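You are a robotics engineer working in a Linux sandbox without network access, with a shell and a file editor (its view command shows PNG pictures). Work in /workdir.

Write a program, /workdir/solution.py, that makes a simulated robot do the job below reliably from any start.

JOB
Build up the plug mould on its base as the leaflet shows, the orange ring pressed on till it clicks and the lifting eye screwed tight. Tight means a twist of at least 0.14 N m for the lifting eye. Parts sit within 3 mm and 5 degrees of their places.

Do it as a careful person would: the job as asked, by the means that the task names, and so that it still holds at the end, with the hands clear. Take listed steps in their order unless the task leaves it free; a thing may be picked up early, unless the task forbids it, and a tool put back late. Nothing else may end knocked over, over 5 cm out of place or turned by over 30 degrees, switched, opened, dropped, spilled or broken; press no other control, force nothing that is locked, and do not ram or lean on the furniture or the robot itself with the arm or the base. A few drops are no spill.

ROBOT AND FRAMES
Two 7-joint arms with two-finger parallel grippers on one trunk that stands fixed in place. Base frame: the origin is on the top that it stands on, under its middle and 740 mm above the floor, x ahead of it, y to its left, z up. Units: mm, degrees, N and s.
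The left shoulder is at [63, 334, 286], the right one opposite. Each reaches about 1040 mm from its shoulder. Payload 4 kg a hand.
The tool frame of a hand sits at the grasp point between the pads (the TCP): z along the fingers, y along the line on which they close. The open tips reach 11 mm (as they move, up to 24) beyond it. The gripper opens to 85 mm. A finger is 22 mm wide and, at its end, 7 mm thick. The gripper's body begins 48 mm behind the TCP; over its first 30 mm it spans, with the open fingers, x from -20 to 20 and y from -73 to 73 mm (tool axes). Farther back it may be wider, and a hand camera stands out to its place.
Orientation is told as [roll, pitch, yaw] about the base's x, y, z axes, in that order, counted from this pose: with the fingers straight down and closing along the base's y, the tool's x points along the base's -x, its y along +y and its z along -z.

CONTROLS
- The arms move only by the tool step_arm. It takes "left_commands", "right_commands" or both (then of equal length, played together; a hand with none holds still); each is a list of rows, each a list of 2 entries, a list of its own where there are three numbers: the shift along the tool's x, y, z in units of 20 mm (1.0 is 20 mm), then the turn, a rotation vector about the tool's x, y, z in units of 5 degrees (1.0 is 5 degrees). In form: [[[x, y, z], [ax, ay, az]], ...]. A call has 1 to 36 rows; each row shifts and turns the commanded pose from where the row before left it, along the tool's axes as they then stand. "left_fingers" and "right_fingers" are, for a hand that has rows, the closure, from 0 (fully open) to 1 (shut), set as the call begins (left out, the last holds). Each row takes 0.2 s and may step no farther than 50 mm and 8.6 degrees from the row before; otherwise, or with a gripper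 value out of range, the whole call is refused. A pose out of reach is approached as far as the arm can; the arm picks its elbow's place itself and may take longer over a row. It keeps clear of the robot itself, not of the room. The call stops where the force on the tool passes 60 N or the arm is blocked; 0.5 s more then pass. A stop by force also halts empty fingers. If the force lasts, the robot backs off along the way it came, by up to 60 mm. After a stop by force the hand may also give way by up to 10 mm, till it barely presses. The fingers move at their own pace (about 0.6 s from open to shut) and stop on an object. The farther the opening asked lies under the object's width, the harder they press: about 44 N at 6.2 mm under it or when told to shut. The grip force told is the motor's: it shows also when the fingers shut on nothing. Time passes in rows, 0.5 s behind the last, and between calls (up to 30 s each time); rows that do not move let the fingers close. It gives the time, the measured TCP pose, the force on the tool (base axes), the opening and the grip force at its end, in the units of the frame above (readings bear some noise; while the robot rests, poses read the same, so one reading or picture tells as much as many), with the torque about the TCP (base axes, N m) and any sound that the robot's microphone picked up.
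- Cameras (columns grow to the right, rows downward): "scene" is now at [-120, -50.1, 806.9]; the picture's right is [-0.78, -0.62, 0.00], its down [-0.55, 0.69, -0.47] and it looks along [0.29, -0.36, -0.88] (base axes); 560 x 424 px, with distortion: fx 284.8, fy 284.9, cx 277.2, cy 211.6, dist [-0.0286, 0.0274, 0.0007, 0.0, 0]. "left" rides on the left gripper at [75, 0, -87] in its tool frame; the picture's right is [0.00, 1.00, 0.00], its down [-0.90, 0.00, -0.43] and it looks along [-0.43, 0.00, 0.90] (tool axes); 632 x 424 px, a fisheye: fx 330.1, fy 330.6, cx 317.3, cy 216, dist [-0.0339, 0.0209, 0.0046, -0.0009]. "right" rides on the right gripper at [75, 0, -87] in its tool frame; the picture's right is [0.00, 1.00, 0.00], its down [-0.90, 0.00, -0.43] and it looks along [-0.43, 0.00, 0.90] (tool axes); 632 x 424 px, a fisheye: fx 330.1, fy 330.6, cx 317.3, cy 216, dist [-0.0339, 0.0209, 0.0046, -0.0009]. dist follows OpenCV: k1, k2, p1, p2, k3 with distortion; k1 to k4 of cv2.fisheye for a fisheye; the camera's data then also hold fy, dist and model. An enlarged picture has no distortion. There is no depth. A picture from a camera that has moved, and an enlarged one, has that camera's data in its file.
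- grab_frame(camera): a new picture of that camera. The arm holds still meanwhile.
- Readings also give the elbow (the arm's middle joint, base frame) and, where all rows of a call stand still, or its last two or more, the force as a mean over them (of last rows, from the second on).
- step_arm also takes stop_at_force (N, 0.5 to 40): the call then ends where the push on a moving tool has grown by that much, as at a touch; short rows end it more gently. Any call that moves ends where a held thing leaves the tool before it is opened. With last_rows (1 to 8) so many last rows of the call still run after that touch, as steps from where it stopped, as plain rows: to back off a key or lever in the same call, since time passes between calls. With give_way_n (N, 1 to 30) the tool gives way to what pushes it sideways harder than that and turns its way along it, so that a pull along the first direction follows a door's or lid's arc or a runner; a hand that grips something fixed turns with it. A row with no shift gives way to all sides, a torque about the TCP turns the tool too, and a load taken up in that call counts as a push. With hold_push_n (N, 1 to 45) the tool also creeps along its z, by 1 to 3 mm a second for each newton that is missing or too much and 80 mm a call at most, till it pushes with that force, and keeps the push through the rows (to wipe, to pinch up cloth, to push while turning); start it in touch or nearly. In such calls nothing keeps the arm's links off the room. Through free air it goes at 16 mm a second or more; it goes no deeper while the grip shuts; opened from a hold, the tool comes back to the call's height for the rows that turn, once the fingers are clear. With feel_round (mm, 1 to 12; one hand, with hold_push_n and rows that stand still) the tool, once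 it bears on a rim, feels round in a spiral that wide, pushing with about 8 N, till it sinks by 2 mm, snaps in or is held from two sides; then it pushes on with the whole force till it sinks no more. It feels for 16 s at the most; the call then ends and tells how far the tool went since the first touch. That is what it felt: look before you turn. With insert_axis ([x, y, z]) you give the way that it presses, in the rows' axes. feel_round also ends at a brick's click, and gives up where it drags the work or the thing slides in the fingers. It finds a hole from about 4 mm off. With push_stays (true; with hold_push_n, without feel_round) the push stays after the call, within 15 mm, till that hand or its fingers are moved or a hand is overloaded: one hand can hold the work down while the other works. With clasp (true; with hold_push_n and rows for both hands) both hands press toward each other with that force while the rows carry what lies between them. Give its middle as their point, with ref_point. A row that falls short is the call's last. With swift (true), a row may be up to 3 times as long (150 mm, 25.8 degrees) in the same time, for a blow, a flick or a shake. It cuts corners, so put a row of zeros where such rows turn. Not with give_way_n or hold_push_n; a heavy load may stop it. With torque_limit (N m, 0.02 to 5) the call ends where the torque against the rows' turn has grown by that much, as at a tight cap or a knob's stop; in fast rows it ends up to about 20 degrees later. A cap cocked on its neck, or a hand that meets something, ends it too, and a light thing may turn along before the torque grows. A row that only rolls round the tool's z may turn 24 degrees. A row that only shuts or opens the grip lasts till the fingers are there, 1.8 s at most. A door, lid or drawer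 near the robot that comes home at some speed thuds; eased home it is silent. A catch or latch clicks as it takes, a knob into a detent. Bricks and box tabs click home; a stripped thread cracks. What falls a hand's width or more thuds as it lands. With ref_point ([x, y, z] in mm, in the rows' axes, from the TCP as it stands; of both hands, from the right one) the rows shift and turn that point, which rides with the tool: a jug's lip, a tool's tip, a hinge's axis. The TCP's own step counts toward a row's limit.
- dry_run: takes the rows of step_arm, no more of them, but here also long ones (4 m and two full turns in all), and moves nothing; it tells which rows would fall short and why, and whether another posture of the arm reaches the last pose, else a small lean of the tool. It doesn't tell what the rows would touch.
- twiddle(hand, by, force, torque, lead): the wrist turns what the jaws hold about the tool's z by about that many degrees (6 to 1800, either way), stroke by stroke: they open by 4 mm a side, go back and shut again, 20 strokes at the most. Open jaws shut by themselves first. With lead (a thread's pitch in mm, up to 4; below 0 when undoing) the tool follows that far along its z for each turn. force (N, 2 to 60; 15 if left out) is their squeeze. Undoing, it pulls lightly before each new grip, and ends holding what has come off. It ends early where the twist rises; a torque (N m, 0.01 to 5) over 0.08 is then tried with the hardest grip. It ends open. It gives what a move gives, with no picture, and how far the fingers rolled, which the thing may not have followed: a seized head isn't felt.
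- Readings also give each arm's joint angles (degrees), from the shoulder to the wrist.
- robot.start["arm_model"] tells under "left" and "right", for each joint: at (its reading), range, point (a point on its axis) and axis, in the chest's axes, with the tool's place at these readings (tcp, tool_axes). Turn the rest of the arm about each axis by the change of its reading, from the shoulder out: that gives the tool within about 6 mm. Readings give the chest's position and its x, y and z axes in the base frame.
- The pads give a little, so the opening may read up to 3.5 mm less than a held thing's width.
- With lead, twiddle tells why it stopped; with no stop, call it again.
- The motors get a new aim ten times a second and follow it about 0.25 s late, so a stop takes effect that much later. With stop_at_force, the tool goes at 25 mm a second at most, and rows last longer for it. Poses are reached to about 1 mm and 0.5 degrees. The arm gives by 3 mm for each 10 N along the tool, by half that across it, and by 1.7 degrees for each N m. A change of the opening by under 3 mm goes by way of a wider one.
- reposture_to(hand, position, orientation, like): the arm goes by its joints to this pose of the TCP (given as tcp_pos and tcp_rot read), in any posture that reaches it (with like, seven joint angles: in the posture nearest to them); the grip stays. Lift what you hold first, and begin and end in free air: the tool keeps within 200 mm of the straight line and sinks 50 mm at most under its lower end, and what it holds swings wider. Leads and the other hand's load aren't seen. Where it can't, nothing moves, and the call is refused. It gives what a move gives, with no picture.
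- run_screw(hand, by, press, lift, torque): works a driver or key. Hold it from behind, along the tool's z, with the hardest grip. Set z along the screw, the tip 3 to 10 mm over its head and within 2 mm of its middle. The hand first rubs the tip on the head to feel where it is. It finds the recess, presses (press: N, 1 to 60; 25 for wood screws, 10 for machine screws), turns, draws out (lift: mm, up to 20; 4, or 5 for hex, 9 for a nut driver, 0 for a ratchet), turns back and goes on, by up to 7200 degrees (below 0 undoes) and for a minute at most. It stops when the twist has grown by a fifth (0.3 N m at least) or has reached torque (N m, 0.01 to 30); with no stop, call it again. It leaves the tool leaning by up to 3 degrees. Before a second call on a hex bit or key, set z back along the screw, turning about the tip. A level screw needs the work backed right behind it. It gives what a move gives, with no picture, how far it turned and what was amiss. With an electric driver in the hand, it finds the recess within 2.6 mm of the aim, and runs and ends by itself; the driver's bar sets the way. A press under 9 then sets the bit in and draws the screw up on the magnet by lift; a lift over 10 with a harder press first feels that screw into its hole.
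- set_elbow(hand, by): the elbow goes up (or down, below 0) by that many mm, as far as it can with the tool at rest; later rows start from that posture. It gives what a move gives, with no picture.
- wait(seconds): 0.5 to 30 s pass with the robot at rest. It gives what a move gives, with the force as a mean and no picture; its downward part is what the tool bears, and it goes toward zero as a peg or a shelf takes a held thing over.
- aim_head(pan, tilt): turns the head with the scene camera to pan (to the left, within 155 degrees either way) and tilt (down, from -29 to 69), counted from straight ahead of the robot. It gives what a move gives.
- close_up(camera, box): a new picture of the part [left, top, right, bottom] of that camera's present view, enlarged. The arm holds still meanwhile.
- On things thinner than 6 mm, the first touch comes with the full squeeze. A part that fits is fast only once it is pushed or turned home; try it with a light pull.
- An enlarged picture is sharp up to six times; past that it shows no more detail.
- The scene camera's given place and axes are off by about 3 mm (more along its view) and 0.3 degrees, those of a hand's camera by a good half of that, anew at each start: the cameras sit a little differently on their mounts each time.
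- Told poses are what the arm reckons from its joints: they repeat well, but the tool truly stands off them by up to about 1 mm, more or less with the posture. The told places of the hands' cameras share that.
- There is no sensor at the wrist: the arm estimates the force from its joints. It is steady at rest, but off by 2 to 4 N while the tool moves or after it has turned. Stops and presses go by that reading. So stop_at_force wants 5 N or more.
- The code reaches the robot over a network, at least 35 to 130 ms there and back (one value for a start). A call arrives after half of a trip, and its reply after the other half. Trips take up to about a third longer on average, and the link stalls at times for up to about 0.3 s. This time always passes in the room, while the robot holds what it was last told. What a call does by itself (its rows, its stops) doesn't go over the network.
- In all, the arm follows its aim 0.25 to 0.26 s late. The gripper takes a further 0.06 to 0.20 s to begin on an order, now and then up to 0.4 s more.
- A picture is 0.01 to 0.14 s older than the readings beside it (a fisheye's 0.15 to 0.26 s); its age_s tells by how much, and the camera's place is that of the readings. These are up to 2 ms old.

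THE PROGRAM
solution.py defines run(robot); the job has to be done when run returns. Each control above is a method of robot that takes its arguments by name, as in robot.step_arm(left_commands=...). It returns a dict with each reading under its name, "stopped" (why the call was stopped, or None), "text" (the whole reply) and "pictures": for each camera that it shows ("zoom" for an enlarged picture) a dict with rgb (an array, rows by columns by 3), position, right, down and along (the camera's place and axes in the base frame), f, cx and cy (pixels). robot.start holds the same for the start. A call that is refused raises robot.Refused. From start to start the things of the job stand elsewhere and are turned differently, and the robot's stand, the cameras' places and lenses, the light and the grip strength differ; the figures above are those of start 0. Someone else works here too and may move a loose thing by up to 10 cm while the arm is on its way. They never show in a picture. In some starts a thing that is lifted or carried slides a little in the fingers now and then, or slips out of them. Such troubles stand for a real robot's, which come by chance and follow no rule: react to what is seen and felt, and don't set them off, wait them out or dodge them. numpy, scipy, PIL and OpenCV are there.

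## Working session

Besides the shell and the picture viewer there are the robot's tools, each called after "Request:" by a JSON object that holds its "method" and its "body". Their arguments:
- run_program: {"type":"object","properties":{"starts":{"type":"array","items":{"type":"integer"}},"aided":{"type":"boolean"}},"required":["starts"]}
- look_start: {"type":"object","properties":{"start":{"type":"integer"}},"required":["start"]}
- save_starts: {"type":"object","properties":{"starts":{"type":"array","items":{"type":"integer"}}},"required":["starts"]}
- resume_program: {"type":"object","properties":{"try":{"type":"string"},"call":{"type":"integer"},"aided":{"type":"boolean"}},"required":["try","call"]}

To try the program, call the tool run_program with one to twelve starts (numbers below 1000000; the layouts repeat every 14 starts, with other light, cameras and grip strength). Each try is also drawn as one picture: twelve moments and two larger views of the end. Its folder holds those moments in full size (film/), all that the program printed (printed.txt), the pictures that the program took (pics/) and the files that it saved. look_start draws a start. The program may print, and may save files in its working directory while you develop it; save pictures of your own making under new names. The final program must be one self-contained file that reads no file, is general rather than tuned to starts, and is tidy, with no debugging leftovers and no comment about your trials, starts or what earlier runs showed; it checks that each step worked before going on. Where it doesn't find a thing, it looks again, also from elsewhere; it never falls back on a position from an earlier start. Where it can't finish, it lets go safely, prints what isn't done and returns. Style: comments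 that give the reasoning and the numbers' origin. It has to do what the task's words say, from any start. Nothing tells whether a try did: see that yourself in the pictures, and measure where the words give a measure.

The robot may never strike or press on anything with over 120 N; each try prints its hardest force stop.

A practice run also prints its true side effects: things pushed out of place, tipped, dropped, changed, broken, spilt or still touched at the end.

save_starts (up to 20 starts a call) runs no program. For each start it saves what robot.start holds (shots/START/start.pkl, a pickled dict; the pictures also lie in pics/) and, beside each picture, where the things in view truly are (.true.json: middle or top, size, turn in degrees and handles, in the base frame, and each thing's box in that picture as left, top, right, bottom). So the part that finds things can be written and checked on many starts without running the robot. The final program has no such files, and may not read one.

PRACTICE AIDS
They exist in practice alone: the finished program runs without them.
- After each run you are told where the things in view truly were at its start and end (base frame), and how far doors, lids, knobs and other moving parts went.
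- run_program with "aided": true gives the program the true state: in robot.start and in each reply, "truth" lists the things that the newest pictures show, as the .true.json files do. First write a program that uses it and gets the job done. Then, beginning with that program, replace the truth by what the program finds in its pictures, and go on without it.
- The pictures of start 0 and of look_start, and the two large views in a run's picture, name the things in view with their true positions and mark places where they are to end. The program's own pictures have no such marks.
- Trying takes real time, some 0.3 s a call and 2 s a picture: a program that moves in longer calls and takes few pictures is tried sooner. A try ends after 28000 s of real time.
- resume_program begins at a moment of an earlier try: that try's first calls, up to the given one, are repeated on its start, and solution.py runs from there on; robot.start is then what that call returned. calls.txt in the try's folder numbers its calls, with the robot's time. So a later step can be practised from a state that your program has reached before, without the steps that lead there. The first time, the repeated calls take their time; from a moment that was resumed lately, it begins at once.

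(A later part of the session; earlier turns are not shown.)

```bash
cd /workdir && grep -E "^#(56[0-9]|57[0-6]) " runs/028_start24/moves.txt | cut -c1-230; grep -E "^#(56[3-9]|57[0-6]) " runs/028_start24/log.txt | cut -c1-330; echo; python3 - <<'E'
import re,glob,collections
D=collections.defaultdict(list)
for f in sorted(glob.glob('/workdir/runs/028_start*/log.txt')):
    for l in open(f):
        m=re.match(r'#\d+ seen (.*) <.*> moved \[(.*?)\] ([\d.-]+) TRUE \[(.*?)\]',l)
        if m:
            off=max(abs(float(v)) for v in m[4].split()[:2]); D[m[1],off>3].append(float(m[3]))
for k in sorted(D): print(k,len(D[k]),sorted(D[k])[:5] if not k[1] else sorted(D[k])[::-1][:5])
D=collections.defaultdict(list)
for f in sorted(glob.glob('/workdir/runs/028_start*/log.txt')):
    for l in open(f):
        m=re.match(r'#\d+ placed (.*) \[.*?\] ([\d.-]+) TRUE',l)
        if m: D['placed',m[1]].append(float(m[2]))
        m=re.match(r'#\d+ held (.*) \[.*?\] \S+ ([\d.-]+) ',l)
        if m: D['held',m[1]].append(float(m[2]))
for k in sorted(D): print(k,len(D[k]),sorted(D[k])[:4],sorted(D[k])[len(D[k])//2])
E
```

```text
#560 6010s t=3510.5 close_up left [[98.00 -41.90 101.70] [0.20 44.10 -66.40] [6.70 -5.00 -7.00] [60.10 60.70 -35.90 74.80 13.50 93.90 150.20] 85.10]
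#561 6012s t=3512.7 step_arm left [[98.70 -42.80 89.60] [-0.30 44.30 -67.10] [7.60 -6.10 -7.20] [60.20 62.10 -35.80 74.50 14.10 93.20 150.80] 19.60]
#562 6014s t=3515.2 step_arm left [[98.10 -42.20 54.70] [0.20 44.00 -66.70] [0.90 -0.20 -0.30] [60.60 65.20 -35.00 75.10 15.80 89.70 150.60] 19.60]
#563 6016s t=3516.7 step_arm left [[98.10 -42.30 54.90] [0.20 43.90 -66.70] [0.70 -0.50 -0.50] [60.60 65.10 -35.00 75.10 15.80 89.70 150.60] 8.10]
#564 6022s t=3519.9 step_arm left [[98.20 -42.30 80.10] [0.20 43.90 -66.70] [0.80 1.20 -0.90] [60.70 62.50 -34.80 75.00 14.20 91.80 150.90] 8.10]
#565 6023s t=3519.9 dry_run left [[98.20 -42.30 80.10] [0.20 43.90 -66.70] [0.80 1.20 -0.90] [60.70 62.50 -34.80 75.00 14.20 91.80 150.90] 8.10]
#566 6025s t=3522.1 step_arm left [[98.30 -41.90 215.20] [0.20 44.00 -66.70] [0.30 -0.10 -1.10] [60.00 51.50 -37.70 69.80 9.00 106.70 149.70] 8.10]
#567 6028s t=3524.1 step_arm left [[98.60 -41.90 240.10] [0.20 43.90 -66.70] [0.00 0.40 -1.20] [60.00 50.00 -38.30 68.00 8.20 109.90 149.30] 8.10]
#568 6028s t=3524.1 dry_run left [[98.60 -41.90 240.10] [0.20 43.90 -66.70] [0.00 0.40 -1.20] [60.00 50.00 -38.30 68.00 8.20 109.90 149.30] 8.10]
#569 6037s t=3530.9 step_arm left [[252.50 -133.40 93.40] [-0.10 44.00 23.40] [-1.40 1.50 2.90] [29.90 54.80 -25.00 85.30 -24.30 60.70 124.20] 8.10]
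#570 6038s t=3530.9 close_up left [[252.50 -133.40 93.40] [-0.10 44.00 23.40] [-1.40 1.50 2.90] [29.90 54.80 -25.00 85.30 -24.30 60.70 124.20] 8.10]
#571 6040s t=3530.9 close_up left [[252.50 -133.40 93.40] [-0.10 44.00 23.40] [-1.40 1.50 2.90] [29.90 54.80 -25.00 85.30 -24.30 60.70 124.20] 8.10]
#572 6043s t=3530.9 close_up left [[252.50 -133.40 93.40] [-0.10 44.00 23.40] [-1.40 1.50 2.90] [29.90 54.80 -25.00 85.30 -24.30 60.70 124.20] 8.10]
#573 6045s t=3534.3 step_arm left [[202.30 -116.60 64.90] [0.20 46.60 23.30] [-2.60 5.70 18.50] [28.50 56.70 -28.30 94.70 -26.20 51.90 128.20] 8.10]
#574 6047s t=3535.5 step_arm left [[202.40 -116.70 64.90] [0.10 46.70 23.30] [-2.60 5.70 18.50] [28.50 56.70 -28.30 94.80 -26.20 51.90 128.20] 8.10]
#575 6049s t=3536.5 step_arm left [[202.90 -117.50 65.10] [0.50 46.60 23.30] [-3.60 7.80 31.40] [28.80 56.80 -28.10 94.10 -25.90 52.50 127.80] 8.10]
#576 6052s t=3538.5 step_arm left [[203.10 -116.50 76.90] [0.70 45.60 23.80] [-3.20 3.00 4.30] [29.60 54.40 -27.10 94.70 -26.70 53.20 127.00] 8.10]
#563 grip 8.10 [0.70 -0.50 -0.50] [0.32 0.18]
#565   ! dry_run left left hand would fall short: row 3, 4, 5, 6, 7, 8, 9, 10, 11, 12, 13, 14 (row 3: the arm would meet the other arm; short by 5.0 mm and 2.0 degrees; another posture of the arm reaches the last pose)
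#565 carry by joints False
#566 TROUBLE reposture_to was refused: it found no way there; nothing moved
#570 held lifting eye [-0.28 0.01 0.48] 0.10 0.53 8.10 TRUE [0.41 -0.26 1.47] tilt 0 (0)
#571 held lifting eye [6.61 0.50 -14.68] -2.23 0.67 8.10 TRUE [0.41 -0.26 1.47] tilt 0 (0)
#572 holder [-0.15 -0.02 0.04] [0.06 -0.07 -0.05] 0.88
#573 late [-0.75 0.10 6.38] [-2.60 5.70 18.50]
#574 late [-0.65 -0.00 6.38] [-2.60 5.70 18.50]
#575 TROUBLE the left arm did not get there: out of reach
#576 late [0.20 1.00 -13.20] [-3.20 3.00 4.30]

('cavity plate', False) 13 [0.87, 0.89, 0.91, 0.91, 0.92]
('cavity plate', True) 2 [0.05, 0.02]
('core insert', False) 28 [0.64, 0.83, 0.83, 0.84, 0.85]
('core plate', False) 13 [0.78, 0.8, 0.8, 0.8, 0.81]
('ejector plate', False) 13 [0.86, 0.86, 0.87, 0.9, 0.9]
('ejector plate', True) 1 [0.17]
('guide pillar', False) 24 [0.76, 0.76, 0.76, 0.77, 0.78]
('lifting eye', False) 14 [0.61, 0.64, 0.73, 0.78, 0.79]
('locating ring', False) 12 [0.91, 0.91, 0.92, 0.92, 0.92]
('return spring', False) 28 [0.79, 0.8, 0.8, 0.8, 0.8]
('spacer block', False) 25 [0.9, 0.9, 0.92, 0.92, 0.93]
('spacer block', True) 1 [0.23]
('sprue bush', False) 12 [0.84, 0.85, 0.86, 0.86, 0.86]
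('held', 'cavity plate [-0.00 -0.04 0.00] 0.11 0.86 58.00 TRUE') 1 [0.0] 0.0
('held', 'cavity plate [-0.01 -0.00 -0.01] -0.11 0.88 58.00 TRUE') 1 [1.0] 1.0
('held', 'cavity plate [-0.03 -0.01 0.06] -0.22 0.88 57.90 TRUE') 1 [0.0] 0.0
('held', 'cavity plate [-0.04 0.00 -0.02] -0.08 0.89 58.00 TRUE') 1 [0.0] 0.0
('held', 'cavity plate [-0.08 -0.00 -0.10] -0.53 0.95 58.00 TRUE') 1 [0.0] 0.0
('held', 'cavity plate [-0.13 0.02 0.04] 0.32 0.91 58.00 TRUE') 1 [1.0] 1.0
('held', 'cavity plate [-0.13 0.07 -0.13] -0.40 0.90 58.00 TRUE') 1 [0.0] 0.0
('held', 'cavity plate [-0.36 0.09 -0.28] -0.10 0.89 58.10 TRUE') 1 [0.0] 0.0
('held', 'cavity plate [-0.57 0.02 -0.02] -0.06 0.85 58.00 TRUE') 1 [0.0] 0.0
('held', 'cavity plate [0.01 0.01 0.05] 0.11 0.84 58.00 TRUE') 1 [0.0] 0.0
('held', 'cavity plate [0.02 -0.03 -0.00] 0.01 0.85 58.10 TRUE') 1 [0.0] 0.0
('held', 'cavity plate [0.02 -0.04 0.00] -0.00 0.92 58.00 TRUE') 1 [0.0] 0.0
('held', 'cavity plate [0.02 0.01 -0.00] 0.11 0.89 58.00 TRUE') 1 [0.0] 0.0
('held', 'cavity plate [0.03 0.04 0.27] -0.60 0.89 57.90 TRUE') 1 [1.0] 1.0
('held', 'cavity plate [0.04 -0.00 -0.03] 0.20 0.89 58.00 TRUE') 1 [0.0] 0.0
('held', 'cavity plate [0.05 -0.02 -0.05] 0.35 0.88 58.10 TRUE') 1 [0.0] 0.0
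('held', 'cavity plate [0.05 0.01 -0.02] 0.26 0.90 58.00 TRUE') 1 [0.0] 0.0
('held', 'cavity plate [0.05 0.03 0.69] -0.02 0.89 58.00 TRUE') 1 [0.0] 0.0
('held', 'cavity plate [0.10 -0.04 -0.36] -0.28 0.94 58.00 TRUE') 1 [0.0] 0.0
('held', 'cavity plate [0.12 0.03 0.14] -0.41 0.84 58.10 TRUE') 1 [0.0] 0.0
('held', 'cavity plate [0.16 -0.00 0.08] -0.44 0.92 58.00 TRUE') 1 [0.0] 0.0
('held', 'cavity plate [0.16 0.04 0.12] -0.19 0.88 58.00 TRUE') 1 [0.0] 0.0
('held', 'cavity plate [0.21 0.01 0.31] -0.08 0.90 58.00 TRUE') 1 [0.0] 0.0
('held', 'cavity plate [0.27 0.07 0.49] -0.08 0.88 58.00 TRUE') 1 [0.0] 0.0
('held', 'cavity plate [0.65 0.03 -0.34] 0.11 0.90 58.00 TRUE') 1 [0.0] 0.0
('held', 'core insert [-0.02 0.06 0.41] -0.10 0.88 14.80 TRUE') 1 [1.0] 1.0
('held', 'core insert [-0.04 0.03 -0.42] -0.22 0.81 15.60 TRUE') 1 [0.0] 0.0
('held', 'core insert [-0.04 0.03 0.59] 0.05 0.83 16.00 TRUE') 1 [0.0] 0.0
('held', 'core insert [-0.07 -0.03 -0.27] -0.61 0.79 15.70 TRUE') 1 [0.0] 0.0
('held', 'core insert [-0.09 0.02 0.33] 0.10 0.93 23.20 TRUE') 1 [0.0] 0.0
('held', 'core insert [-0.10 0.03 4.31] -1.14 0.83 14.80 TRUE') 1 [1.0] 1.0
('held', 'core insert [-0.11 0.03 0.13] -0.18 0.83 16.10 TRUE') 1 [0.0] 0.0
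('held', 'core insert [-0.11 0.09 0.11] -0.68 0.84 16.00 TRUE') 1 [1.0] 1.0
('held', 'core insert [-0.14 0.00 -0.16] -0.56 0.73 14.80 TRUE') 1 [1.0] 1.0
('held', 'core insert [-0.14 0.01 -0.29] -0.81 0.77 15.60 TRUE') 1 [0.0] 0.0
('held', 'core insert [-0.14 0.04 -0.15] 0.20 0.80 14.90 TRUE') 1 [0.0] 0.0
('held', 'core insert [-0.16 -0.02 -0.24] -0.74 0.77 14.80 TRUE') 1 [0.0] 0.0
('held', 'core insert [-0.18 0.04 0.12] -0.37 0.81 14.80 TRUE') 1 [0.0] 0.0
('held', 'core insert [-0.19 -0.02 -0.00] -0.49 0.76 14.80 TRUE') 1 [0.0] 0.0
('held', 'core insert [-0.21 0.05 -0.24] -0.65 0.82 14.80 TRUE') 1 [1.0] 1.0
('held', 'core insert [-0.22 -0.02 0.00] -0.52 0.74 14.70 TRUE') 1 [0.0] 0.0
('held', 'core insert [-0.22 0.02 -0.05] -0.68 0.83 16.10 TRUE') 1 [0.0] 0.0
('held', 'core insert [-0.22 0.03 0.23] -0.10 0.75 16.00 TRUE') 1 [1.0] 1.0
('held', 'core insert [-0.22 0.06 0.22] -0.56 0.81 15.70 TRUE') 1 [1.0] 1.0
('held', 'core insert [-0.24 0.00 0.22] -0.24 0.71 14.90 TRUE') 1 [0.0] 0.0
('held', 'core insert [-0.24 0.01 -0.04] -0.70 0.79 16.00 TRUE') 1 [1.0] 1.0
('held', 'core insert [-0.24 0.04 1.62] -1.32 0.84 14.80 TRUE') 1 [1.0] 1.0
('held', 'core insert [-0.26 -0.01 0.16] -0.52 0.76 15.70 TRUE') 1 [0.0] 0.0
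('held', 'core insert [-0.29 0.01 -0.11] -0.88 0.81 16.10 TRUE') 1 [0.0] 0.0
('held', 'core insert [-0.29 0.03 0.01] -0.67 0.67 15.60 TRUE') 1 [0.0] 0.0
('held', 'core insert [-0.38 0.02 -0.02] -1.09 0.76 16.00 TRUE') 1 [0.0] 0.0
('held', 'core insert [-0.40 0.01 0.13] -0.74 0.75 15.60 TRUE') 1 [0.0] 0.0
('held', 'core insert [-0.41 0.02 0.25] -0.73 0.77 14.80 TRUE') 1 [0.0] 0.0
('held', 'core insert [-0.42 0.02 0.70] -0.15 0.75 14.80 TRUE') 1 [0.0] 0.0
('held', 'core insert [-0.43 0.02 0.24] -0.62 0.76 14.80 TRUE') 1 [1.0] 1.0
('held', 'core insert [-0.45 0.07 -1.26] -0.26 0.74 22.80 TRUE') 1 [108.0] 108.0
('held', 'core insert [-0.48 0.00 -0.36] -0.32 0.82 14.70 TRUE') 1 [1.0] 1.0
('held', 'core insert [-0.49 -0.02 0.17] -1.12 0.82 16.00 TRUE') 1 [0.0] 0.0
('held', 'core insert [-0.57 -0.02 0.40] -0.86 0.80 14.80 TRUE') 1 [0.0] 0.0
('held', 'core insert [0.02 -0.01 0.21] -0.38 0.84 15.60 TRUE') 1 [0.0] 0.0
('held', 'core insert [0.04 -0.01 -0.35] -0.52 0.65 14.90 TRUE') 1 [1.0] 1.0
('held', 'core insert [0.05 0.02 -0.09] -0.11 0.80 15.60 TRUE') 1 [0.0] 0.0
('held', 'core insert [0.07 -0.01 -0.08] 0.05 0.71 15.60 TRUE') 1 [0.0] 0.0
('held', 'core insert [0.07 -0.04 -0.36] -0.40 0.82 16.00 TRUE') 1 [0.0] 0.0
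('held', 'core insert [0.23 0.02 -0.51] -0.27 0.71 16.00 TRUE') 1 [0.0] 0.0
('held', 'core insert [0.23 0.03 -0.02] -0.26 0.82 14.80 TRUE') 1 [1.0] 1.0
('held', 'core insert [0.24 0.06 -0.11] -0.61 0.86 16.00 TRUE') 1 [0.0] 0.0
('held', 'core insert [0.25 0.04 -0.19] -0.15 0.89 16.10 TRUE') 1 [0.0] 0.0
('held', 'core insert [0.34 -0.00 0.10] 0.19 0.74 15.20 TRUE') 1 [1.0] 1.0
('held', 'core insert [0.41 -0.03 -0.73] -0.34 0.84 16.00 TRUE') 1 [0.0] 0.0
('held', 'core insert [0.47 0.02 -0.58] -0.01 0.83 15.70 TRUE') 1 [1.0] 1.0
('held', 'core insert [0.57 -0.00 -0.53] 0.49 0.74 14.80 TRUE') 1 [0.0] 0.0
('held', 'core insert [0.64 -0.00 0.08] -0.25 0.73 16.00 TRUE') 1 [0.0] 0.0
('held', 'core insert [0.70 0.06 -0.52] -0.25 0.80 14.90 TRUE') 1 [0.0] 0.0
('held', 'core insert [1.08 0.08 -0.49] -0.07 0.83 16.00 TRUE') 1 [0.0] 0.0
('held', 'core plate [-0.04 0.04 0.03] 0.04 0.77 58.00 TRUE') 1 [0.0] 0.0
('held', 'core plate [-0.05 -0.04 0.04] -0.03 0.72 58.00 TRUE') 1 [0.0] 0.0
('held', 'core plate [-0.05 0.05 0.02] -0.25 0.73 58.10 TRUE') 1 [0.0] 0.0
('held', 'core plate [-0.05 0.06 0.06] -0.05 0.75 58.00 TRUE') 1 [0.0] 0.0
('held', 'core plate [-0.07 -0.03 0.04] -0.00 0.76 58.00 TRUE') 1 [0.0] 0.0
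('held', 'core plate [-0.10 -0.04 0.19] 0.07 0.70 58.00 TRUE') 1 [0.0] 0.0
('held', 'core plate [-1.29 -0.03 -1.15] 0.05 0.80 58.10 TRUE') 1 [0.0] 0.0
('held', 'core plate [-1.83 -0.10 4.26] -0.05 0.76 58.00 TRUE') 1 [0.0] 0.0
('held', 'core plate [0.01 0.00 0.00] -0.01 0.78 58.00 TRUE') 1 [0.0] 0.0
('held', 'core plate [0.02 -0.04 -0.46] -0.22 0.81 58.10 TRUE') 1 [0.0] 0.0
('held', 'core plate [0.02 -0.07 0.17] -0.01 0.77 58.00 TRUE') 1 [0.0] 0.0
('held', 'core plate [0.02 0.01 0.03] 0.09 0.78 58.00 TRUE') 1 [0.0] 0.0
('held', 'core plate [0.02 0.04 0.01] 0.15 0.79 57.90 TRUE') 1 [0.0] 0.0
('held', 'core plate [0.04 0.02 0.01] 0.37 0.76 58.00 TRUE') 1 [0.0] 0.0
('held', 'core plate [0.05 -0.03 -0.02] 0.13 0.72 58.00 TRUE') 1 [0.0] 0.0
('held', 'core plate [0.06 -0.06 -0.30] 0.35 0.76 58.00 TRUE') 1 [0.0] 0.0
('held', 'core plate [0.14 -0.09 0.35] 0.13 0.72 58.00 TRUE') 1 [0.0] 0.0
('held', 'core plate [0.17 -0.05 -0.57] -0.29 0.71 58.00 TRUE') 1 [1.0] 1.0
('held', 'core plate [0.17 -0.07 0.19] 0.04 0.77 58.00 TRUE') 1 [0.0] 0.0
('held', 'core plate [0.18 0.05 0.24] 1.14 0.71 58.00 TRUE') 1 [1.0] 1.0
('held', 'core plate [0.20 -0.11 0.58] -0.11 0.77 58.00 TRUE') 1 [0.0] 0.0
('held', 'core plate [0.24 -0.03 0.01] -0.11 0.81 57.90 TRUE') 1 [0.0] 0.0
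('held', 'core plate [0.44 -0.12 0.27] -0.07 0.71 58.10 TRUE') 1 [1.0] 1.0
('held', 'core plate [0.47 -0.02 -0.27] -0.19 0.72 58.00 TRUE') 1 [0.0] 0.0
('held', 'core plate [0.77 -0.06 -3.50] 0.01 0.72 58.00 TRUE') 1 [1.0] 1.0
('held', 'ejector plate [-0.00 -0.00 0.06] -0.06 0.71 52.00 TRUE') 1 [0.0] 0.0
('held', 'ejector plate [-0.01 -0.02 -0.09] -0.17 0.85 52.10 TRUE') 1 [0.0] 0.0
('held', 'ejector plate [-0.01 0.01 0.04] -0.18 0.80 52.00 TRUE') 1 [0.0] 0.0
('held', 'ejector plate [-0.02 -0.02 -0.07] -0.32 0.87 52.00 TRUE') 1 [0.0] 0.0
('held', 'ejector plate [-0.02 -0.04 0.06] -0.39 0.88 52.00 TRUE') 1 [0.0] 0.0
('held', 'ejector plate [-0.03 -0.04 0.05] -0.03 0.78 52.00 TRUE') 1 [0.0] 0.0
('held', 'ejector plate [-0.06 -0.02 -0.00] -0.26 0.87 52.00 TRUE') 1 [0.0] 0.0
('held', 'ejector plate [-0.06 -0.03 0.05] -0.20 0.88 52.00 TRUE') 1 [0.0] 0.0
('held', 'ejector plate [-0.06 -0.05 -0.02] -0.30 0.87 51.80 TRUE') 1 [0.0] 0.0
('held', 'ejector plate [-0.20 -0.00 -0.02] -0.60 0.87 52.10 TRUE') 1 [1.0] 1.0
('held', 'ejector plate [-0.29 0.04 0.32] -0.29 0.90 52.10 TRUE') 1 [0.0] 0.0
('held', 'ejector plate [0.02 0.01 -0.00] 0.05 0.80 52.10 TRUE') 1 [0.0] 0.0
('held', 'ejector plate [0.03 -0.04 0.11] 0.01 0.85 52.00 TRUE') 1 [0.0] 0.0
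('held', 'ejector plate [0.05 0.01 -0.04] 0.03 0.85 52.00 TRUE') 1 [0.0] 0.0
('held', 'ejector plate [0.07 0.00 -0.05] 0.15 0.83 52.00 TRUE') 1 [0.0] 0.0
('held', 'ejector plate [0.09 -0.00 -0.33] -0.06 0.79 52.10 TRUE') 1 [1.0] 1.0
('held', 'ejector plate [0.09 -0.06 -0.11] -0.39 0.72 52.00 TRUE') 1 [0.0] 0.0
('held', 'ejector plate [0.11 0.02 0.37] -0.08 0.88 52.00 TRUE') 1 [0.0] 0.0
('held', 'ejector plate [0.13 0.02 -0.13] -0.03 0.78 52.10 TRUE') 1 [0.0] 0.0
('held', 'ejector plate [0.15 -0.00 -0.10] 0.13 0.87 52.00 TRUE') 1 [0.0] 0.0
('held', 'ejector plate [0.32 -0.01 -0.73] 0.20 0.87 52.00 TRUE') 1 [0.0] 0.0
('held', 'ejector plate [0.34 0.03 0.33] 0.06 0.80 52.00 TRUE') 1 [0.0] 0.0
('held', 'ejector plate [0.39 -0.08 -0.29] 0.18 0.80 52.00 TRUE') 1 [0.0] 0.0
('held', 'ejector plate [0.44 -0.03 0.20] 0.01 0.86 51.80 TRUE') 1 [0.0] 0.0
('held', 'guide pillar [-0.02 0.12 -0.23] -0.14 0.67 12.20 TRUE') 1 [0.0] 0.0
('held', 'guide pillar [-0.04 0.01 -0.25] -0.01 0.74 12.00 TRUE') 1 [0.0] 0.0
('held', 'guide pillar [-0.14 0.11 -0.06] 0.08 0.71 11.90 TRUE') 1 [0.0] 0.0
('held', 'guide pillar [-0.17 -0.00 -0.01] 0.17 0.66 11.90 TRUE') 1 [1.0] 1.0
('held', 'guide pillar [-0.26 0.04 -0.23] -0.06 0.70 12.00 TRUE') 1 [0.0] 0.0
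('held', 'guide pillar [-0.28 -0.00 -0.31] -0.33 0.71 12.10 TRUE') 1 [1.0] 1.0
('held', 'guide pillar [-0.32 -0.08 0.28] 0.11 0.74 12.00 TRUE') 1 [0.0] 0.0
('held', 'guide pillar [-0.33 0.21 -0.46] -0.48 0.71 12.00 TRUE') 1 [1.0] 1.0
('held', 'guide pillar [-0.46 0.12 0.10] -0.49 0.62 12.00 TRUE') 1 [0.0] 0.0
('held', 'guide pillar [-0.73 -0.08 -0.82] -1.29 0.86 12.00 TRUE') 1 [0.0] 0.0
('held', 'guide pillar [0.02 0.04 -0.21] -0.25 0.69 12.00 TRUE') 1 [0.0] 0.0
('held', 'guide pillar [0.05 -0.03 -0.21] -0.45 0.77 12.00 TRUE') 1 [1.0] 1.0
('held', 'guide pillar [0.09 0.05 -0.69] 0.37 0.79 12.00 TRUE') 1 [0.0] 0.0
('held', 'guide pillar [0.10 0.04 -0.14] -0.24 0.78 12.00 TRUE') 1 [0.0] 0.0
('held', 'guide pillar [0.10 0.08 -0.18] -0.24 0.74 12.10 TRUE') 1 [0.0] 0.0
('held', 'guide pillar [0.13 -0.00 -0.11] -0.26 0.77 12.00 TRUE') 1 [0.0] 0.0
('held', 'guide pillar [0.13 -0.00 -0.16] 0.03 0.66 12.20 TRUE') 1 [0.0] 0.0
('held', 'guide pillar [0.14 0.01 -0.24] -0.06 0.62 12.00 TRUE') 1 [0.0] 0.0
('held', 'guide pillar [0.15 0.03 -0.38] -0.12 0.67 12.00 TRUE') 1 [0.0] 0.0
('held', 'guide pillar [0.16 -0.08 -0.01] 0.09 0.59 11.90 TRUE') 1 [0.0] 0.0
< truncated lines 187-214 >
... 0.0
('held', 'guide pillar [1.36 -0.00 -1.24] 0.88 0.38 12.00 TRUE') 1 [0.0] 0.0
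('held', 'guide pillar [1.60 -0.01 -1.16] 1.23 0.76 12.00 TRUE') 1 [0.0] 0.0
('held', 'lifting eye [-0.03 0.02 0.26] 0.02 0.85 7.90 TRUE') 1 [0.0] 0.0
('held', 'lifting eye [-0.06 0.03 -1.29] 1.02 0.71 8.10 TRUE') 1 [2.0] 2.0
('held', 'lifting eye [-0.07 -0.04 0.42] 0.31 0.86 8.00 TRUE') 1 [0.0] 0.0
('held', 'lifting eye [-0.13 0.08 0.00] 0.02 0.90 8.00 TRUE') 1 [0.0] 0.0
('held', 'lifting eye [-0.15 0.02 0.41] 0.69 0.85 8.00 TRUE') 1 [0.0] 0.0
('held', 'lifting eye [-0.23 0.03 0.04] -0.35 0.85 7.90 TRUE') 1 [0.0] 0.0
('held', 'lifting eye [-0.26 -0.03 0.29] 0.40 0.82 7.90 TRUE') 1 [0.0] 0.0
('held', 'lifting eye [-0.28 0.01 0.48] 0.10 0.53 8.10 TRUE') 1 [0.0] 0.0
('held', 'lifting eye [-0.31 0.06 -0.24] -0.15 0.84 8.10 TRUE') 1 [0.0] 0.0
('held', 'lifting eye [-0.34 0.04 0.05] -0.46 0.81 7.90 TRUE') 1 [0.0] 0.0
('held', 'lifting eye [-0.34 0.04 0.35] -0.23 0.86 8.10 TRUE') 1 [0.0] 0.0
('held', 'lifting eye [-0.36 -0.10 -0.06] -0.38 0.87 8.10 TRUE') 1 [0.0] 0.0
('held', 'lifting eye [-0.37 0.01 0.32] 0.32 0.90 8.00 TRUE') 1 [0.0] 0.0
('held', 'lifting eye [-0.37 0.02 0.35] -0.20 0.71 8.00 TRUE') 1 [0.0] 0.0
('held', 'lifting eye [-0.38 0.04 0.14] -0.01 0.96 8.00 TRUE') 1 [0.0] 0.0
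('held', 'lifting eye [-0.51 -0.01 0.56] -0.27 0.84 8.10 TRUE') 1 [0.0] 0.0
('held', 'lifting eye [-0.52 0.00 0.22] 0.04 0.91 8.00 TRUE') 1 [0.0] 0.0
('held', 'lifting eye [-0.56 0.01 2.14] 2.63 0.85 8.00 TRUE') 1 [0.0] 0.0
('held', 'lifting eye [-0.58 -0.09 0.82] -0.19 0.85 8.00 TRUE') 1 [0.0] 0.0
('held', 'lifting eye [-0.63 0.14 0.18] -0.88 0.87 8.00 TRUE') 1 [0.0] 0.0
('held', 'lifting eye [-0.79 0.01 0.35] -0.06 0.81 8.00 TRUE') 1 [0.0] 0.0
('held', 'lifting eye [-1.13 0.02 0.23] 0.01 0.89 8.00 TRUE') 1 [0.0] 0.0
('held', 'lifting eye [-2.29 0.11 2.78] 0.21 0.86 8.00 TRUE') 1 [0.0] 0.0
('held', 'lifting eye [-9.38 0.05 3.57] -9.18 0.93 8.00 TRUE') 1 [0.0] 0.0
('held', 'lifting eye [0.10 0.02 -0.11] 0.07 0.86 8.00 TRUE') 1 [0.0] 0.0
('held', 'lifting eye [0.20 -0.12 -0.38] 0.11 0.71 8.10 TRUE') 1 [1.0] 1.0
('held', 'lifting eye [0.21 -0.05 1.25] -0.60 0.77 8.10 TRUE') 1 [1.0] 1.0
('held', 'lifting eye [0.30 0.05 0.63] 0.13 0.82 8.00 TRUE') 1 [0.0] 0.0
('held', 'lifting eye [0.38 -0.09 -2.32] 0.94 0.72 8.10 TRUE') 1 [2.0] 2.0
('held', 'lifting eye [0.41 -0.07 0.35] -0.66 0.74 8.10 TRUE') 1 [1.0] 1.0
('held', 'lifting eye [6.61 0.50 -14.68] -2.23 0.67 8.10 TRUE') 1 [0.0] 0.0
('held', 'locating ring [-0.02 0.06 0.32] -0.62 0.88 41.50 TRUE') 1 [0.0] 0.0
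('held', 'locating ring [-0.03 -0.01 -0.02] -0.38 0.91 41.60 TRUE') 1 [0.0] 0.0
('held', 'locating ring [-0.05 0.04 0.20] -0.52 0.92 41.60 TRUE') 1 [0.0] 0.0
('held', 'locating ring [-0.13 0.03 -0.50] -0.35 0.94 40.90 TRUE') 1 [0.0] 0.0
('held', 'locating ring [-0.14 -0.01 0.10] 0.29 0.96 40.80 TRUE') 1 [0.0] 0.0
('held', 'locating ring [-0.14 0.03 0.08] -0.66 0.88 41.20 TRUE') 1 [0.0] 0.0
('held', 'locating ring [-0.18 0.04 -0.06] -0.47 0.94 40.80 TRUE') 1 [1.0] 1.0
('held', 'locating ring [-0.41 0.07 -0.03] -0.23 0.90 41.60 TRUE') 1 [1.0] 1.0
('held', 'locating ring [-0.56 0.04 0.38] -0.39 0.94 41.20 TRUE') 1 [0.0] 0.0
('held', 'locating ring [-0.67 0.03 -0.42] -0.54 0.96 42.10 TRUE') 1 [0.0] 0.0
('held', 'locating ring [0.05 -0.03 0.01] -0.35 0.96 40.80 TRUE') 1 [0.0] 0.0
('held', 'locating ring [0.05 0.04 0.36] -0.87 0.90 41.30 TRUE') 1 [1.0] 1.0
('held', 'locating ring [0.05 0.05 -0.52] 0.50 0.91 42.00 TRUE') 1 [0.0] 0.0
('held', 'locating ring [0.06 0.00 0.01] 0.26 0.85 41.50 TRUE') 1 [1.0] 1.0
('held', 'locating ring [0.06 0.01 0.64] -0.55 0.89 40.80 TRUE') 1 [1.0] 1.0
('held', 'locating ring [0.06 0.02 -0.13] -0.09 0.91 40.80 TRUE') 1 [0.0] 0.0
('held', 'locating ring [0.10 -0.01 -0.09] 0.19 0.92 41.60 TRUE') 1 [0.0] 0.0
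('held', 'locating ring [0.11 0.02 -0.16] 0.08 0.87 41.30 TRUE') 1 [0.0] 0.0
('held', 'locating ring [0.12 0.01 -0.12] 0.31 0.89 41.60 TRUE') 1 [2.0] 2.0
('held', 'locating ring [0.17 0.03 -0.20] 0.37 0.86 41.20 TRUE') 1 [2.0] 2.0
('held', 'locating ring [0.18 -0.01 -0.25] 0.27 0.92 42.00 TRUE') 1 [0.0] 0.0
('held', 'locating ring [0.21 0.00 -0.13] 0.12 0.96 40.90 TRUE') 1 [0.0] 0.0
('held', 'locating ring [0.27 0.00 -0.34] 0.53 0.97 42.10 TRUE') 1 [0.0] 0.0
('held', 'locating ring [0.62 0.07 0.07] -0.42 0.92 41.60 TRUE') 1 [0.0] 0.0
('held', 'return spring [-0.03 -0.03 0.12] -2.27 0.70 14.00 TRUE') 1 [0.0] 0.0
('held', 'return spring [-0.03 0.00 -0.83] -1.54 0.85 14.00 TRUE') 1 [2.0] 2.0
('held', 'return spring [-0.08 -0.07 -0.92] -3.42 0.68 14.00 TRUE') 1 [0.0] 0.0
('held', 'return spring [-0.23 -0.08 -0.16] -1.72 0.92 14.00 TRUE') 1 [0.0] 0.0
('held', 'return spring [-0.31 -0.03 -0.12] -2.03 0.87 14.00 TRUE') 1 [0.0] 0.0
('held', 'return spring [-0.33 0.02 -0.39] -4.12 0.67 14.00 TRUE') 1 [1.0] 1.0
('held', 'return spring [-0.35 0.08 0.12] -0.83 0.41 14.00 TRUE') 1 [0.0] 0.0
('held', 'return spring [-0.35 0.23 1.10] -1.56 0.41 13.90 TRUE') 1 [1.0] 1.0
('held', 'return spring [-0.46 -0.12 -0.29] 0.53 0.70 14.00 TRUE') 1 [0.0] 0.0
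('held', 'return spring [-0.60 0.08 2.10] 4.55 0.45 14.10 TRUE') 1 [0.0] 0.0
('held', 'return spring [-0.66 -0.13 -0.06] -2.35 0.71 14.80 TRUE') 1 [0.0] 0.0
('held', 'return spring [-0.69 -0.02 -0.65] -4.89 0.61 14.00 TRUE') 1 [1.0] 1.0
('held', 'return spring [-0.70 0.14 1.53] -4.81 0.53 13.90 TRUE') 1 [1.0] 1.0
('held', 'return spring [-0.70 0.29 -0.81] -8.06 0.65 14.80 TRUE') 1 [0.0] 0.0
('held', 'return spring [-0.71 0.23 2.17] -1.91 0.70 14.40 TRUE') 1 [0.0] 0.0
('held', 'return spring [-0.77 0.18 0.58] 0.06 0.36 14.70 TRUE') 1 [1.0] 1.0
('held', 'return spring [-0.80 -0.26 0.87] -2.41 0.88 14.70 TRUE') 1 [0.0] 0.0
('held', 'return spring [-0.81 -0.16 2.65] -5.45 0.71 14.70 TRUE') 1 [1.0] 1.0
('held', 'return spring [-1.03 -0.25 3.51] 7.14 0.87 14.50 TRUE') 1 [0.0] 0.0
('held', 'return spring [-1.09 -0.06 -0.46] -2.18 0.99 14.00 TRUE') 1 [0.0] 0.0
('held', 'return spring [-1.30 -0.25 2.20] -6.57 0.54 14.00 TRUE') 1 [0.0] 0.0
('held', 'return spring [-1.32 -0.00 2.37] -3.15 0.38 14.10 TRUE') 1 [0.0] 0.0
('held', 'return spring [-1.38 0.04 1.73] 0.41 0.37 14.80 TRUE') 1 [0.0] 0.0
('held', 'return spring [-1.63 0.04 1.88] -3.52 0.39 14.70 TRUE') 1 [1.0] 1.0
('held', 'return spring [-1.77 0.13 3.00] -7.50 0.52 13.90 TRUE') 1 [1.0] 1.0
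('held', 'return spring [-1.84 0.09 3.70] -2.46 0.36 13.90 TRUE') 1 [1.0] 1.0
('held', 'return spring [-2.06 -0.39 4.55] -1.29 0.67 14.00 TRUE') 1 [0.0] 0.0
('held', 'return spring [-2.51 -0.09 0.72] -6.05 0.47 14.00 TRUE') 1 [0.0] 0.0
('held', 'return spring [0.02 -0.04 -0.44] -1.55 0.87 14.80 TRUE') 1 [0.0] 0.0
('held', 'return spring [0.09 -0.20 2.51] 6.87 0.86 14.10 TRUE') 1 [0.0] 0.0
('held', 'return spring [0.12 0.05 -1.26] -3.33 0.64 14.00 TRUE') 1 [0.0] 0.0
('held', 'return spring [0.17 -0.16 -0.60] -2.70 0.88 14.00 TRUE') 1 [1.0] 1.0
('held', 'return spring [0.18 0.04 -0.74] -1.39 0.84 14.90 TRUE') 1 [0.0] 0.0
('held', 'return spring [0.19 -0.08 -1.12] -1.31 0.89 14.00 TRUE') 1 [1.0] 1.0
('held', 'return spring [0.22 0.06 -0.65] -0.20 0.78 14.00 TRUE') 1 [0.0] 0.0
('held', 'return spring [0.28 0.13 -2.40] -6.57 0.60 14.80 TRUE') 1 [1.0] 1.0
('held', 'return spring [0.32 -0.01 -2.07] -4.87 0.62 14.80 TRUE') 1 [1.0] 1.0
('held', 'return spring [0.34 -0.05 -2.07] -2.49 0.71 14.00 TRUE') 1 [0.0] 0.0
('held', 'return spring [0.37 -0.19 1.54] 11.67 0.90 14.80 TRUE') 1 [0.0] 0.0
('held', 'return spring [0.37 -0.21 -1.15] -3.25 0.68 14.80 TRUE') 1 [0.0] 0.0
('held', 'return spring [0.42 -0.04 -0.30] -1.59 0.99 14.80 TRUE') 1 [0.0] 0.0
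('held', 'return spring [0.45 -0.08 -0.43] -1.04 0.94 14.00 TRUE') 1 [0.0] 0.0
('held', 'return spring [0.50 0.02 0.03] -0.55 0.65 14.30 TRUE') 1 [0.0] 0.0
('held', 'return spring [0.59 -0.13 -1.22] -1.42 0.92 14.70 TRUE') 1 [1.0] 1.0
('held', 'return spring [0.74 -0.12 -0.87] -0.92 0.89 14.90 TRUE') 1 [0.0] 0.0
('held', 'return spring [0.76 -0.04 -0.83] -1.25 0.97 14.00 TRUE') 1 [1.0] 1.0
('held', 'return spring [0.86 0.09 -0.45] 2.18 0.47 13.90 TRUE') 1 [0.0] 0.0
('held', 'return spring [1.08 -0.10 -2.99] -3.12 0.72 13.90 TRUE') 1 [0.0] 0.0
('held', 'return spring [1.12 0.06 -2.74] -6.43 0.68 14.80 TRUE') 1 [0.0] 0.0
('held', 'return spring [1.15 0.06 -2.28] -2.49 0.74 14.30 TRUE') 1 [0.0] 0.0
('held', 'return spring [1.18 -0.02 0.14] 0.96 0.70 14.00 TRUE') 1 [1.0] 1.0
('held', 'return spring [1.21 -0.09 -0.70] -2.61 0.67 14.80 TRUE') 1 [0.0] 0.0
('held', 'return spring [1.23 0.13 -1.62] 8.26 0.47 14.80 TRUE') 1 [0.0] 0.0
('held', 'return spring [1.34 0.20 -2.08] -4.76 0.62 14.80 TRUE') 1 [0.0] 0.0
('held', 'return spring [1.98 0.08 -3.26] -2.08 0.97 13.60 TRUE') 1 [1.0] 1.0
('held', 'return spring [2.17 -0.19 -3.92] -2.04 0.97 13.60 TRUE') 1 [0.0] 0.0
('held', 'return spring [2.56 -0.02 -3.45] -2.85 0.72 14.80 TRUE') 1 [0.0] 0.0
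('held', 'return spring [3.65 0.01 -7.29] -10.25 0.42 13.90 TRUE') 1 [0.0] 0.0
('held', 'return spring [6.96 0.03 -8.58] -7.08 0.78 13.90 TRUE') 1 [0.0] 0.0
('held', 'spacer block [-0.03 0.01 -0.08] 0.54 0.94 58.10 TRUE') 1 [0.0] 0.0
('held', 'spacer block [-0.10 0.03 0.07] 0.46 0.93 58.00 TRUE') 1 [0.0] 0.0
('held', 'spacer block [-0.12 0.01 -0.02] 0.50 0.95 58.00 TRUE') 1 [0.0] 0.0
('held', 'spacer block [-0.13 -0.01 0.15] 0.47 0.97 58.00 TRUE') 1 [0.0] 0.0
('held', 'spacer block [-0.15 0.01 1.26] 0.49 0.94 58.00 TRUE') 1 [0.0] 0.0
('held', 'spacer block [-0.15 0.02 0.43] 0.50 0.95 58.00 TRUE') 1 [0.0] 0.0
('held', 'spacer block [-0.16 0.04 -0.30] 0.56 0.93 58.00 TRUE') 1 [0.0] 0.0
('held', 'spacer block [-0.17 0.07 0.08] -0.01 0.92 58.00 TRUE') 1 [0.0] 0.0
('held', 'spacer block [-0.23 0.01 0.22] 0.74 0.95 58.00 TRUE') 1 [0.0] 0.0
('held', 'spacer block [-0.25 0.02 0.70] 0.86 0.74 58.00 TRUE') 1 [0.0] 0.0
('held', 'spacer block [-0.26 0.00 0.33] 1.26 0.88 58.00 TRUE') 1 [1.0] 1.0
('held', 'spacer block [-0.28 0.02 0.31] 0.18 0.92 58.10 TRUE') 1 [0.0] 0.0
('held', 'spacer block [-0.29 -0.01 0.50] 0.47 0.91 57.90 TRUE') 1 [0.0] 0.0
('held', 'spacer block [-0.45 0.01 0.61] 0.18 0.94 58.00 TRUE') 1 [0.0] 0.0
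('held', 'spacer block [-0.53 -0.03 0.19] -0.04 0.98 58.00 TRUE') 1 [0.0] 0.0
('held', 'spacer block [-0.62 -0.01 0.35] 0.35 0.89 58.00 TRUE') 1 [0.0] 0.0
('held', 'spacer block [0.02 -0.00 -0.02] 0.30 0.91 58.10 TRUE') 1 [0.0] 0.0
('held', 'spacer block [0.02 -0.02 -0.02] 0.05 0.87 58.00 TRUE') 1 [1.0] 1.0
('held', 'spacer block [0.03 0.01 0.06] 0.18 0.86 58.00 TRUE') 1 [1.0] 1.0
('held', 'spacer block [0.03 0.02 0.35] 0.16 0.93 58.00 TRUE') 1 [0.0] 0.0
('held', 'spacer block [0.04 0.00 0.34] 0.65 0.91 58.00 TRUE') 1 [0.0] 0.0
('held', 'spacer block [0.05 0.07 -0.46] 0.31 0.95 57.90 TRUE') 1 [1.0] 1.0
('held', 'spacer block [0.07 -0.02 -0.01] 0.13 0.91 58.00 TRUE') 1 [0.0] 0.0
('held', 'spacer block [0.08 0.00 0.01] 0.19 0.79 58.00 TRUE') 1 [0.0] 0.0
('held', 'spacer block [0.11 -0.00 -0.06] 0.33 0.80 57.90 TRUE') 1 [0.0] 0.0
('held', 'spacer block [0.12 0.01 -0.47] -0.31 0.85 58.00 TRUE') 1 [0.0] 0.0
('held', 'spacer block [0.12 0.02 -0.09] 0.08 0.83 58.00 TRUE') 1 [0.0] 0.0
('held', 'spacer block [0.14 0.00 -0.06] 0.14 0.79 58.00 TRUE') 1 [0.0] 0.0
('held', 'spacer block [0.18 0.01 -0.09] 0.17 0.78 58.10 TRUE') 1 [0.0] 0.0
('held', 'spacer block [0.18 0.05 -0.12] 0.13 0.83 58.10 TRUE') 1 [1.0] 1.0
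('held', 'spacer block [0.21 0.06 -0.10] 0.42 0.80 58.00 TRUE') 1 [0.0] 0.0
('held', 'spacer block [0.22 0.03 -0.12] 0.18 0.84 58.00 TRUE') 1 [0.0] 0.0
('held', 'spacer block [0.23 -0.02 -0.64] 0.54 0.96 58.10 TRUE') 1 [0.0] 0.0
('held', 'spacer block [0.24 -0.01 -0.48] -0.38 0.67 58.00 TRUE') 1 [0.0] 0.0
('held', 'spacer block [0.24 -0.02 -0.47] -0.42 0.73 58.00 TRUE') 1 [0.0] 0.0
('held', 'spacer block [0.27 0.02 0.02] 0.42 0.91 58.00 TRUE') 1 [0.0] 0.0
('held', 'spacer block [0.29 0.00 0.13] 0.59 0.87 58.00 TRUE') 1 [0.0] 0.0
('held', 'spacer block [0.31 0.05 0.03] 0.52 0.90 58.00 TRUE') 1 [1.0] 1.0
('held', 'spacer block [0.34 0.04 -0.03] 0.44 0.88 58.10 TRUE') 1 [1.0] 1.0
('held', 'spacer block [0.35 0.01 0.07] 0.63 0.87 58.00 TRUE') 1 [1.0] 1.0
('held', 'spacer block [0.36 0.04 -0.02] 0.55 0.87 58.00 TRUE') 1 [0.0] 0.0
('held', 'spacer block [0.37 -0.00 0.00] 0.55 0.80 58.00 TRUE') 1 [1.0] 1.0
('held', 'spacer block [0.39 0.05 -0.02] 0.55 0.91 58.10 TRUE') 1 [0.0] 0.0
('held', 'spacer block [0.46 0.00 -0.19] 0.56 0.86 58.00 TRUE') 1 [1.0] 1.0
('held', 'spacer block [0.47 0.03 -0.12] 0.56 0.86 58.00 TRUE') 1 [0.0] 0.0
('held', 'spacer block [0.49 0.01 -0.34] 0.65 0.83 58.00 TRUE') 1 [0.0] 0.0
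('held', 'spacer block [0.56 0.02 0.30] 0.50 0.94 58.00 TRUE') 1 [0.0] 0.0
('held', 'spacer block [0.56 0.09 -0.10] 0.74 0.88 57.90 TRUE') 1 [0.0] 0.0
('held', 'sprue bush [-0.02 0.01 -0.10] -0.10 0.85 21.60 TRUE') 1 [0.0] 0.0
('held', 'sprue bush [-0.03 0.03 0.09] 0.02 0.92 21.70 TRUE') 1 [0.0] 0.0
('held', 'sprue bush [-0.08 0.02 0.20] -0.43 0.86 21.60 TRUE') 1 [0.0] 0.0
('held', 'sprue bush [-0.11 0.02 -0.04] -0.19 0.90 21.80 TRUE') 1 [1.0] 1.0
('held', 'sprue bush [-0.13 0.03 0.03] -0.18 0.92 21.60 TRUE') 1 [1.0] 1.0
('held', 'sprue bush [-0.23 0.06 0.02] -0.34 0.94 21.60 TRUE') 1 [1.0] 1.0
('held', 'sprue bush [-0.26 -0.03 0.38] 0.36 0.88 21.60 TRUE') 1 [1.0] 1.0
('held', 'sprue bush [-0.33 0.02 -0.07] -0.33 0.86 21.60 TRUE') 1 [0.0] 0.0
('held', 'sprue bush [-0.38 0.06 0.16] -0.57 0.87 21.60 TRUE') 1 [0.0] 0.0
('held', 'sprue bush [-0.44 0.14 0.73] -0.58 0.85 21.60 TRUE') 1 [0.0] 0.0
('held', 'sprue bush [-0.45 -0.00 0.55] -0.26 0.89 22.00 TRUE') 1 [0.0] 0.0
('held', 'sprue bush [-0.49 0.03 0.25] -0.49 0.85 22.10 TRUE') 1 [1.0] 1.0
('held', 'sprue bush [-1.41 0.01 2.78] -0.68 0.92 21.60 TRUE') 1 [0.0] 0.0
('held', 'sprue bush [0.03 0.01 0.38] 0.02 0.94 21.80 TRUE') 1 [0.0] 0.0
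('held', 'sprue bush [0.05 -0.00 0.01] 0.07 0.88 21.60 TRUE') 1 [1.0] 1.0
('held', 'sprue bush [0.06 0.02 -0.07] -0.01 0.94 21.60 TRUE') 1 [0.0] 0.0
('held', 'sprue bush [0.06 0.05 0.02] 0.04 0.89 22.00 TRUE') 1 [0.0] 0.0
('held', 'sprue bush [0.09 0.04 0.06] -0.05 0.89 21.40 TRUE') 1 [0.0] 0.0
('held', 'sprue bush [0.10 0.00 -0.04] 0.07 0.82 21.60 TRUE') 1 [1.0] 1.0
('held', 'sprue bush [0.15 0.02 -0.21] -0.11 0.87 22.10 TRUE') 1 [0.0] 0.0
('held', 'sprue bush [0.51 -0.01 -0.26] 0.41 0.86 21.60 TRUE') 1 [0.0] 0.0
('held', 'sprue bush [0.56 0.00 -0.51] 0.29 0.83 21.60 TRUE') 1 [0.0] 0.0
('held', 'sprue bush [0.70 -0.02 -0.26] 0.69 0.85 21.40 TRUE') 1 [1.0] 1.0
('held', 'sprue bush [0.72 0.01 -0.29] 0.76 0.86 21.70 TRUE') 1 [1.0] 1.0
('placed', 'cavity plate') 12 [0.91, 0.91, 0.92, 0.92] 0.94
('placed', 'core insert') 24 [0.7, 0.75, 0.77, 0.78] 0.86
('placed', 'core plate') 12 [0.76, 0.76, 0.77, 0.77] 0.8
('placed', 'ejector plate') 12 [0.82, 0.83, 0.86, 0.86] 0.88
('placed', 'guide pillar') 24 [0.6, 0.62, 0.62, 0.63] 0.75
('placed', 'locating ring') 12 [0.93, 0.94, 0.94, 0.96] 0.97
('placed', 'return spring') 25 [0.42, 0.45, 0.48, 0.56] 0.79
('placed', 'spacer block') 24 [0.85, 0.88, 0.89, 0.91] 0.94
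('placed', 'sprue bush') 12 [0.83, 0.84, 0.84, 0.9] 0.95
```

```bash
cd /workdir && for s in 19 21 22; do echo == $s; grep -B3 -A1 "TROUBLE reposture" runs/028_start$s/log.txt | cut -c1-250; done; grep -c "carry by joints" runs/028_start*/log.txt | tr '\n' ' '; grep -h "late" runs/028_start*/log.txt | grep -v plate | head
```

```text
== 19
#66 grip 14.80 [-0.40 -1.80 -0.10] [0.62 0.10]
#68   ! dry_run left left hand would fall short: row 9, 10, 11, 12, 13, 14 (row 9: the arm would meet the robot's body; short by 5.0 mm and 5.0 degrees; another posture of the arm reaches the last pose)
#68 carry by joints False
#69 TROUBLE reposture_to was refused: it found no way there; nothing moved
#74 held return spring [-0.70 0.29 -0.81] -8.06 0.65 14.80 TRUE [-1.40 -0.60 -1.70] tilt 0 (0)
--
#309 placed locating ring [-0.16 0.10 0.25] 0.97 TRUE [-0.41 -1.08 0.50] tilt 0 (0)
#309 CHECKPOINT 13 t 610.30 real 1286
#310 PLAN lifting eye to base <46.0 0.0 79.0 yaw 75.0 tilt 0.0> left cost 0.54 width 8 tilt 0 z 48.2 yaw 99>165
#310 TROUBLE reposture_to was refused: it found no way there; nothing moved
#310 PLAN lifting eye to base <46.0 0.0 79.0 yaw 180.0 tilt 0.0> right cost 1.92 width 8 tilt -8 z 53.5 yaw -81>-90
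== 21
#90 grip 14.40 [-1.00 0.90 1.00] [1.12 0.46]
#92   ! dry_run left left hand would fall short: row 2, 3, 4, 5, 6, 7, 8, 9, 10, 11, 12, 13, 14 (row 2: the arm would meet the other arm; short by 6.0 mm and 2.0 degrees; another posture of the arm reaches the last pose)
#92 carry by joints False
#93 TROUBLE reposture_to was refused: it found no way there; nothing moved
#95   ! dry_run left left hand would fall short: row 4, 5, 6, 7, 8, 9, 10, 11, 12, 13, 14 (row 4: the arm would meet the other arm; short by 19.0 mm and 7.0 degrees; another posture of the arm reaches the last pose)
#95 carry by joints False
#95 TROUBLE reposture_to was refused: it found no way there; nothing moved
#100 held return spring [-0.71 0.23 2.17] -1.91 0.70 14.40 TRUE [0.13 3.14 -3.47] tilt 0 (0)
--
#255 placed guide pillar [-0.10 -0.05 0.23] 0.71 TRUE [-0.49 -0.82 0.00] tilt 0 (0)
#255 CHECKPOINT 9 t 538.90 real 1079
#256 PLAN guide pillar to base <66.0 14.0 55.0 yaw 105.0 tilt 0.0> left cost 1.34 width 12 tilt -16 z 42.8 yaw -121>-165
#256 TROUBLE reposture_to was refused: it found no way there; nothing moved
#256 PLAN guide pillar to base <66.0 14.0 55.0 yaw -60.0 tilt 0.0> left cost 2.01 width 12 tilt 44 z 41.5 yaw 44>30
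== 22
#70 grip 14.00 [1.60 -0.40 1.90] [0.77 0.10]
#72   ! dry_run left left hand would fall short: row 13 (row 13: the arm would meet the robot's body; short by 12.0 mm and 3.0 degrees; another posture of the arm reaches the last pose)
#72 carry by joints False
#73 TROUBLE reposture_to was refused: it found no way there; nothing moved
#77 held return spring [-1.30 -0.25 2.20] -6.57 0.54 14.00 TRUE [-1.41 -0.24 -0.63] tilt 0 (0)
runs/028_start14/log.txt:0 runs/028_start15/log.txt:0 runs/028_start16/log.txt:0 runs/028_start17/log.txt:0 runs/028_start18/log.txt:0 runs/028_start19/log.txt:1 runs/028_start20/log.txt:0 runs/028_start21/log.txt:3 runs/028_start22/log.txt:1 runs/028_start23/log.txt:0 runs/028_start24/log.txt:1 runs/028_start25/log.txt:1 #294 late [0.43 -0.44 -5.28] [-0.30 0.10 -0.60]
#295 late [0.63 -0.44 -5.08] [-0.40 -0.60 -0.30]
#312 late [-0.33 -0.67 -5.29] [-0.40 1.20 -1.00]
#313 late [-0.23 -0.67 -5.29] [-0.70 0.50 -0.40]
#304 late [0.58 0.10 -6.17] [1.20 -1.00 -1.80]
#305 late [0.58 0.20 -6.47] [0.00 -1.00 -1.00]
#390 late [0.00 0.30 -6.38] [1.30 0.30 -1.80]
#391 late [0.10 0.30 -6.68] [1.00 0.20 -1.90]
#573 late [-0.75 0.10 6.38] [-2.60 5.70 18.50]
#574 late [-0.65 -0.00 6.38] [-2.60 5.70 18.50]
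```

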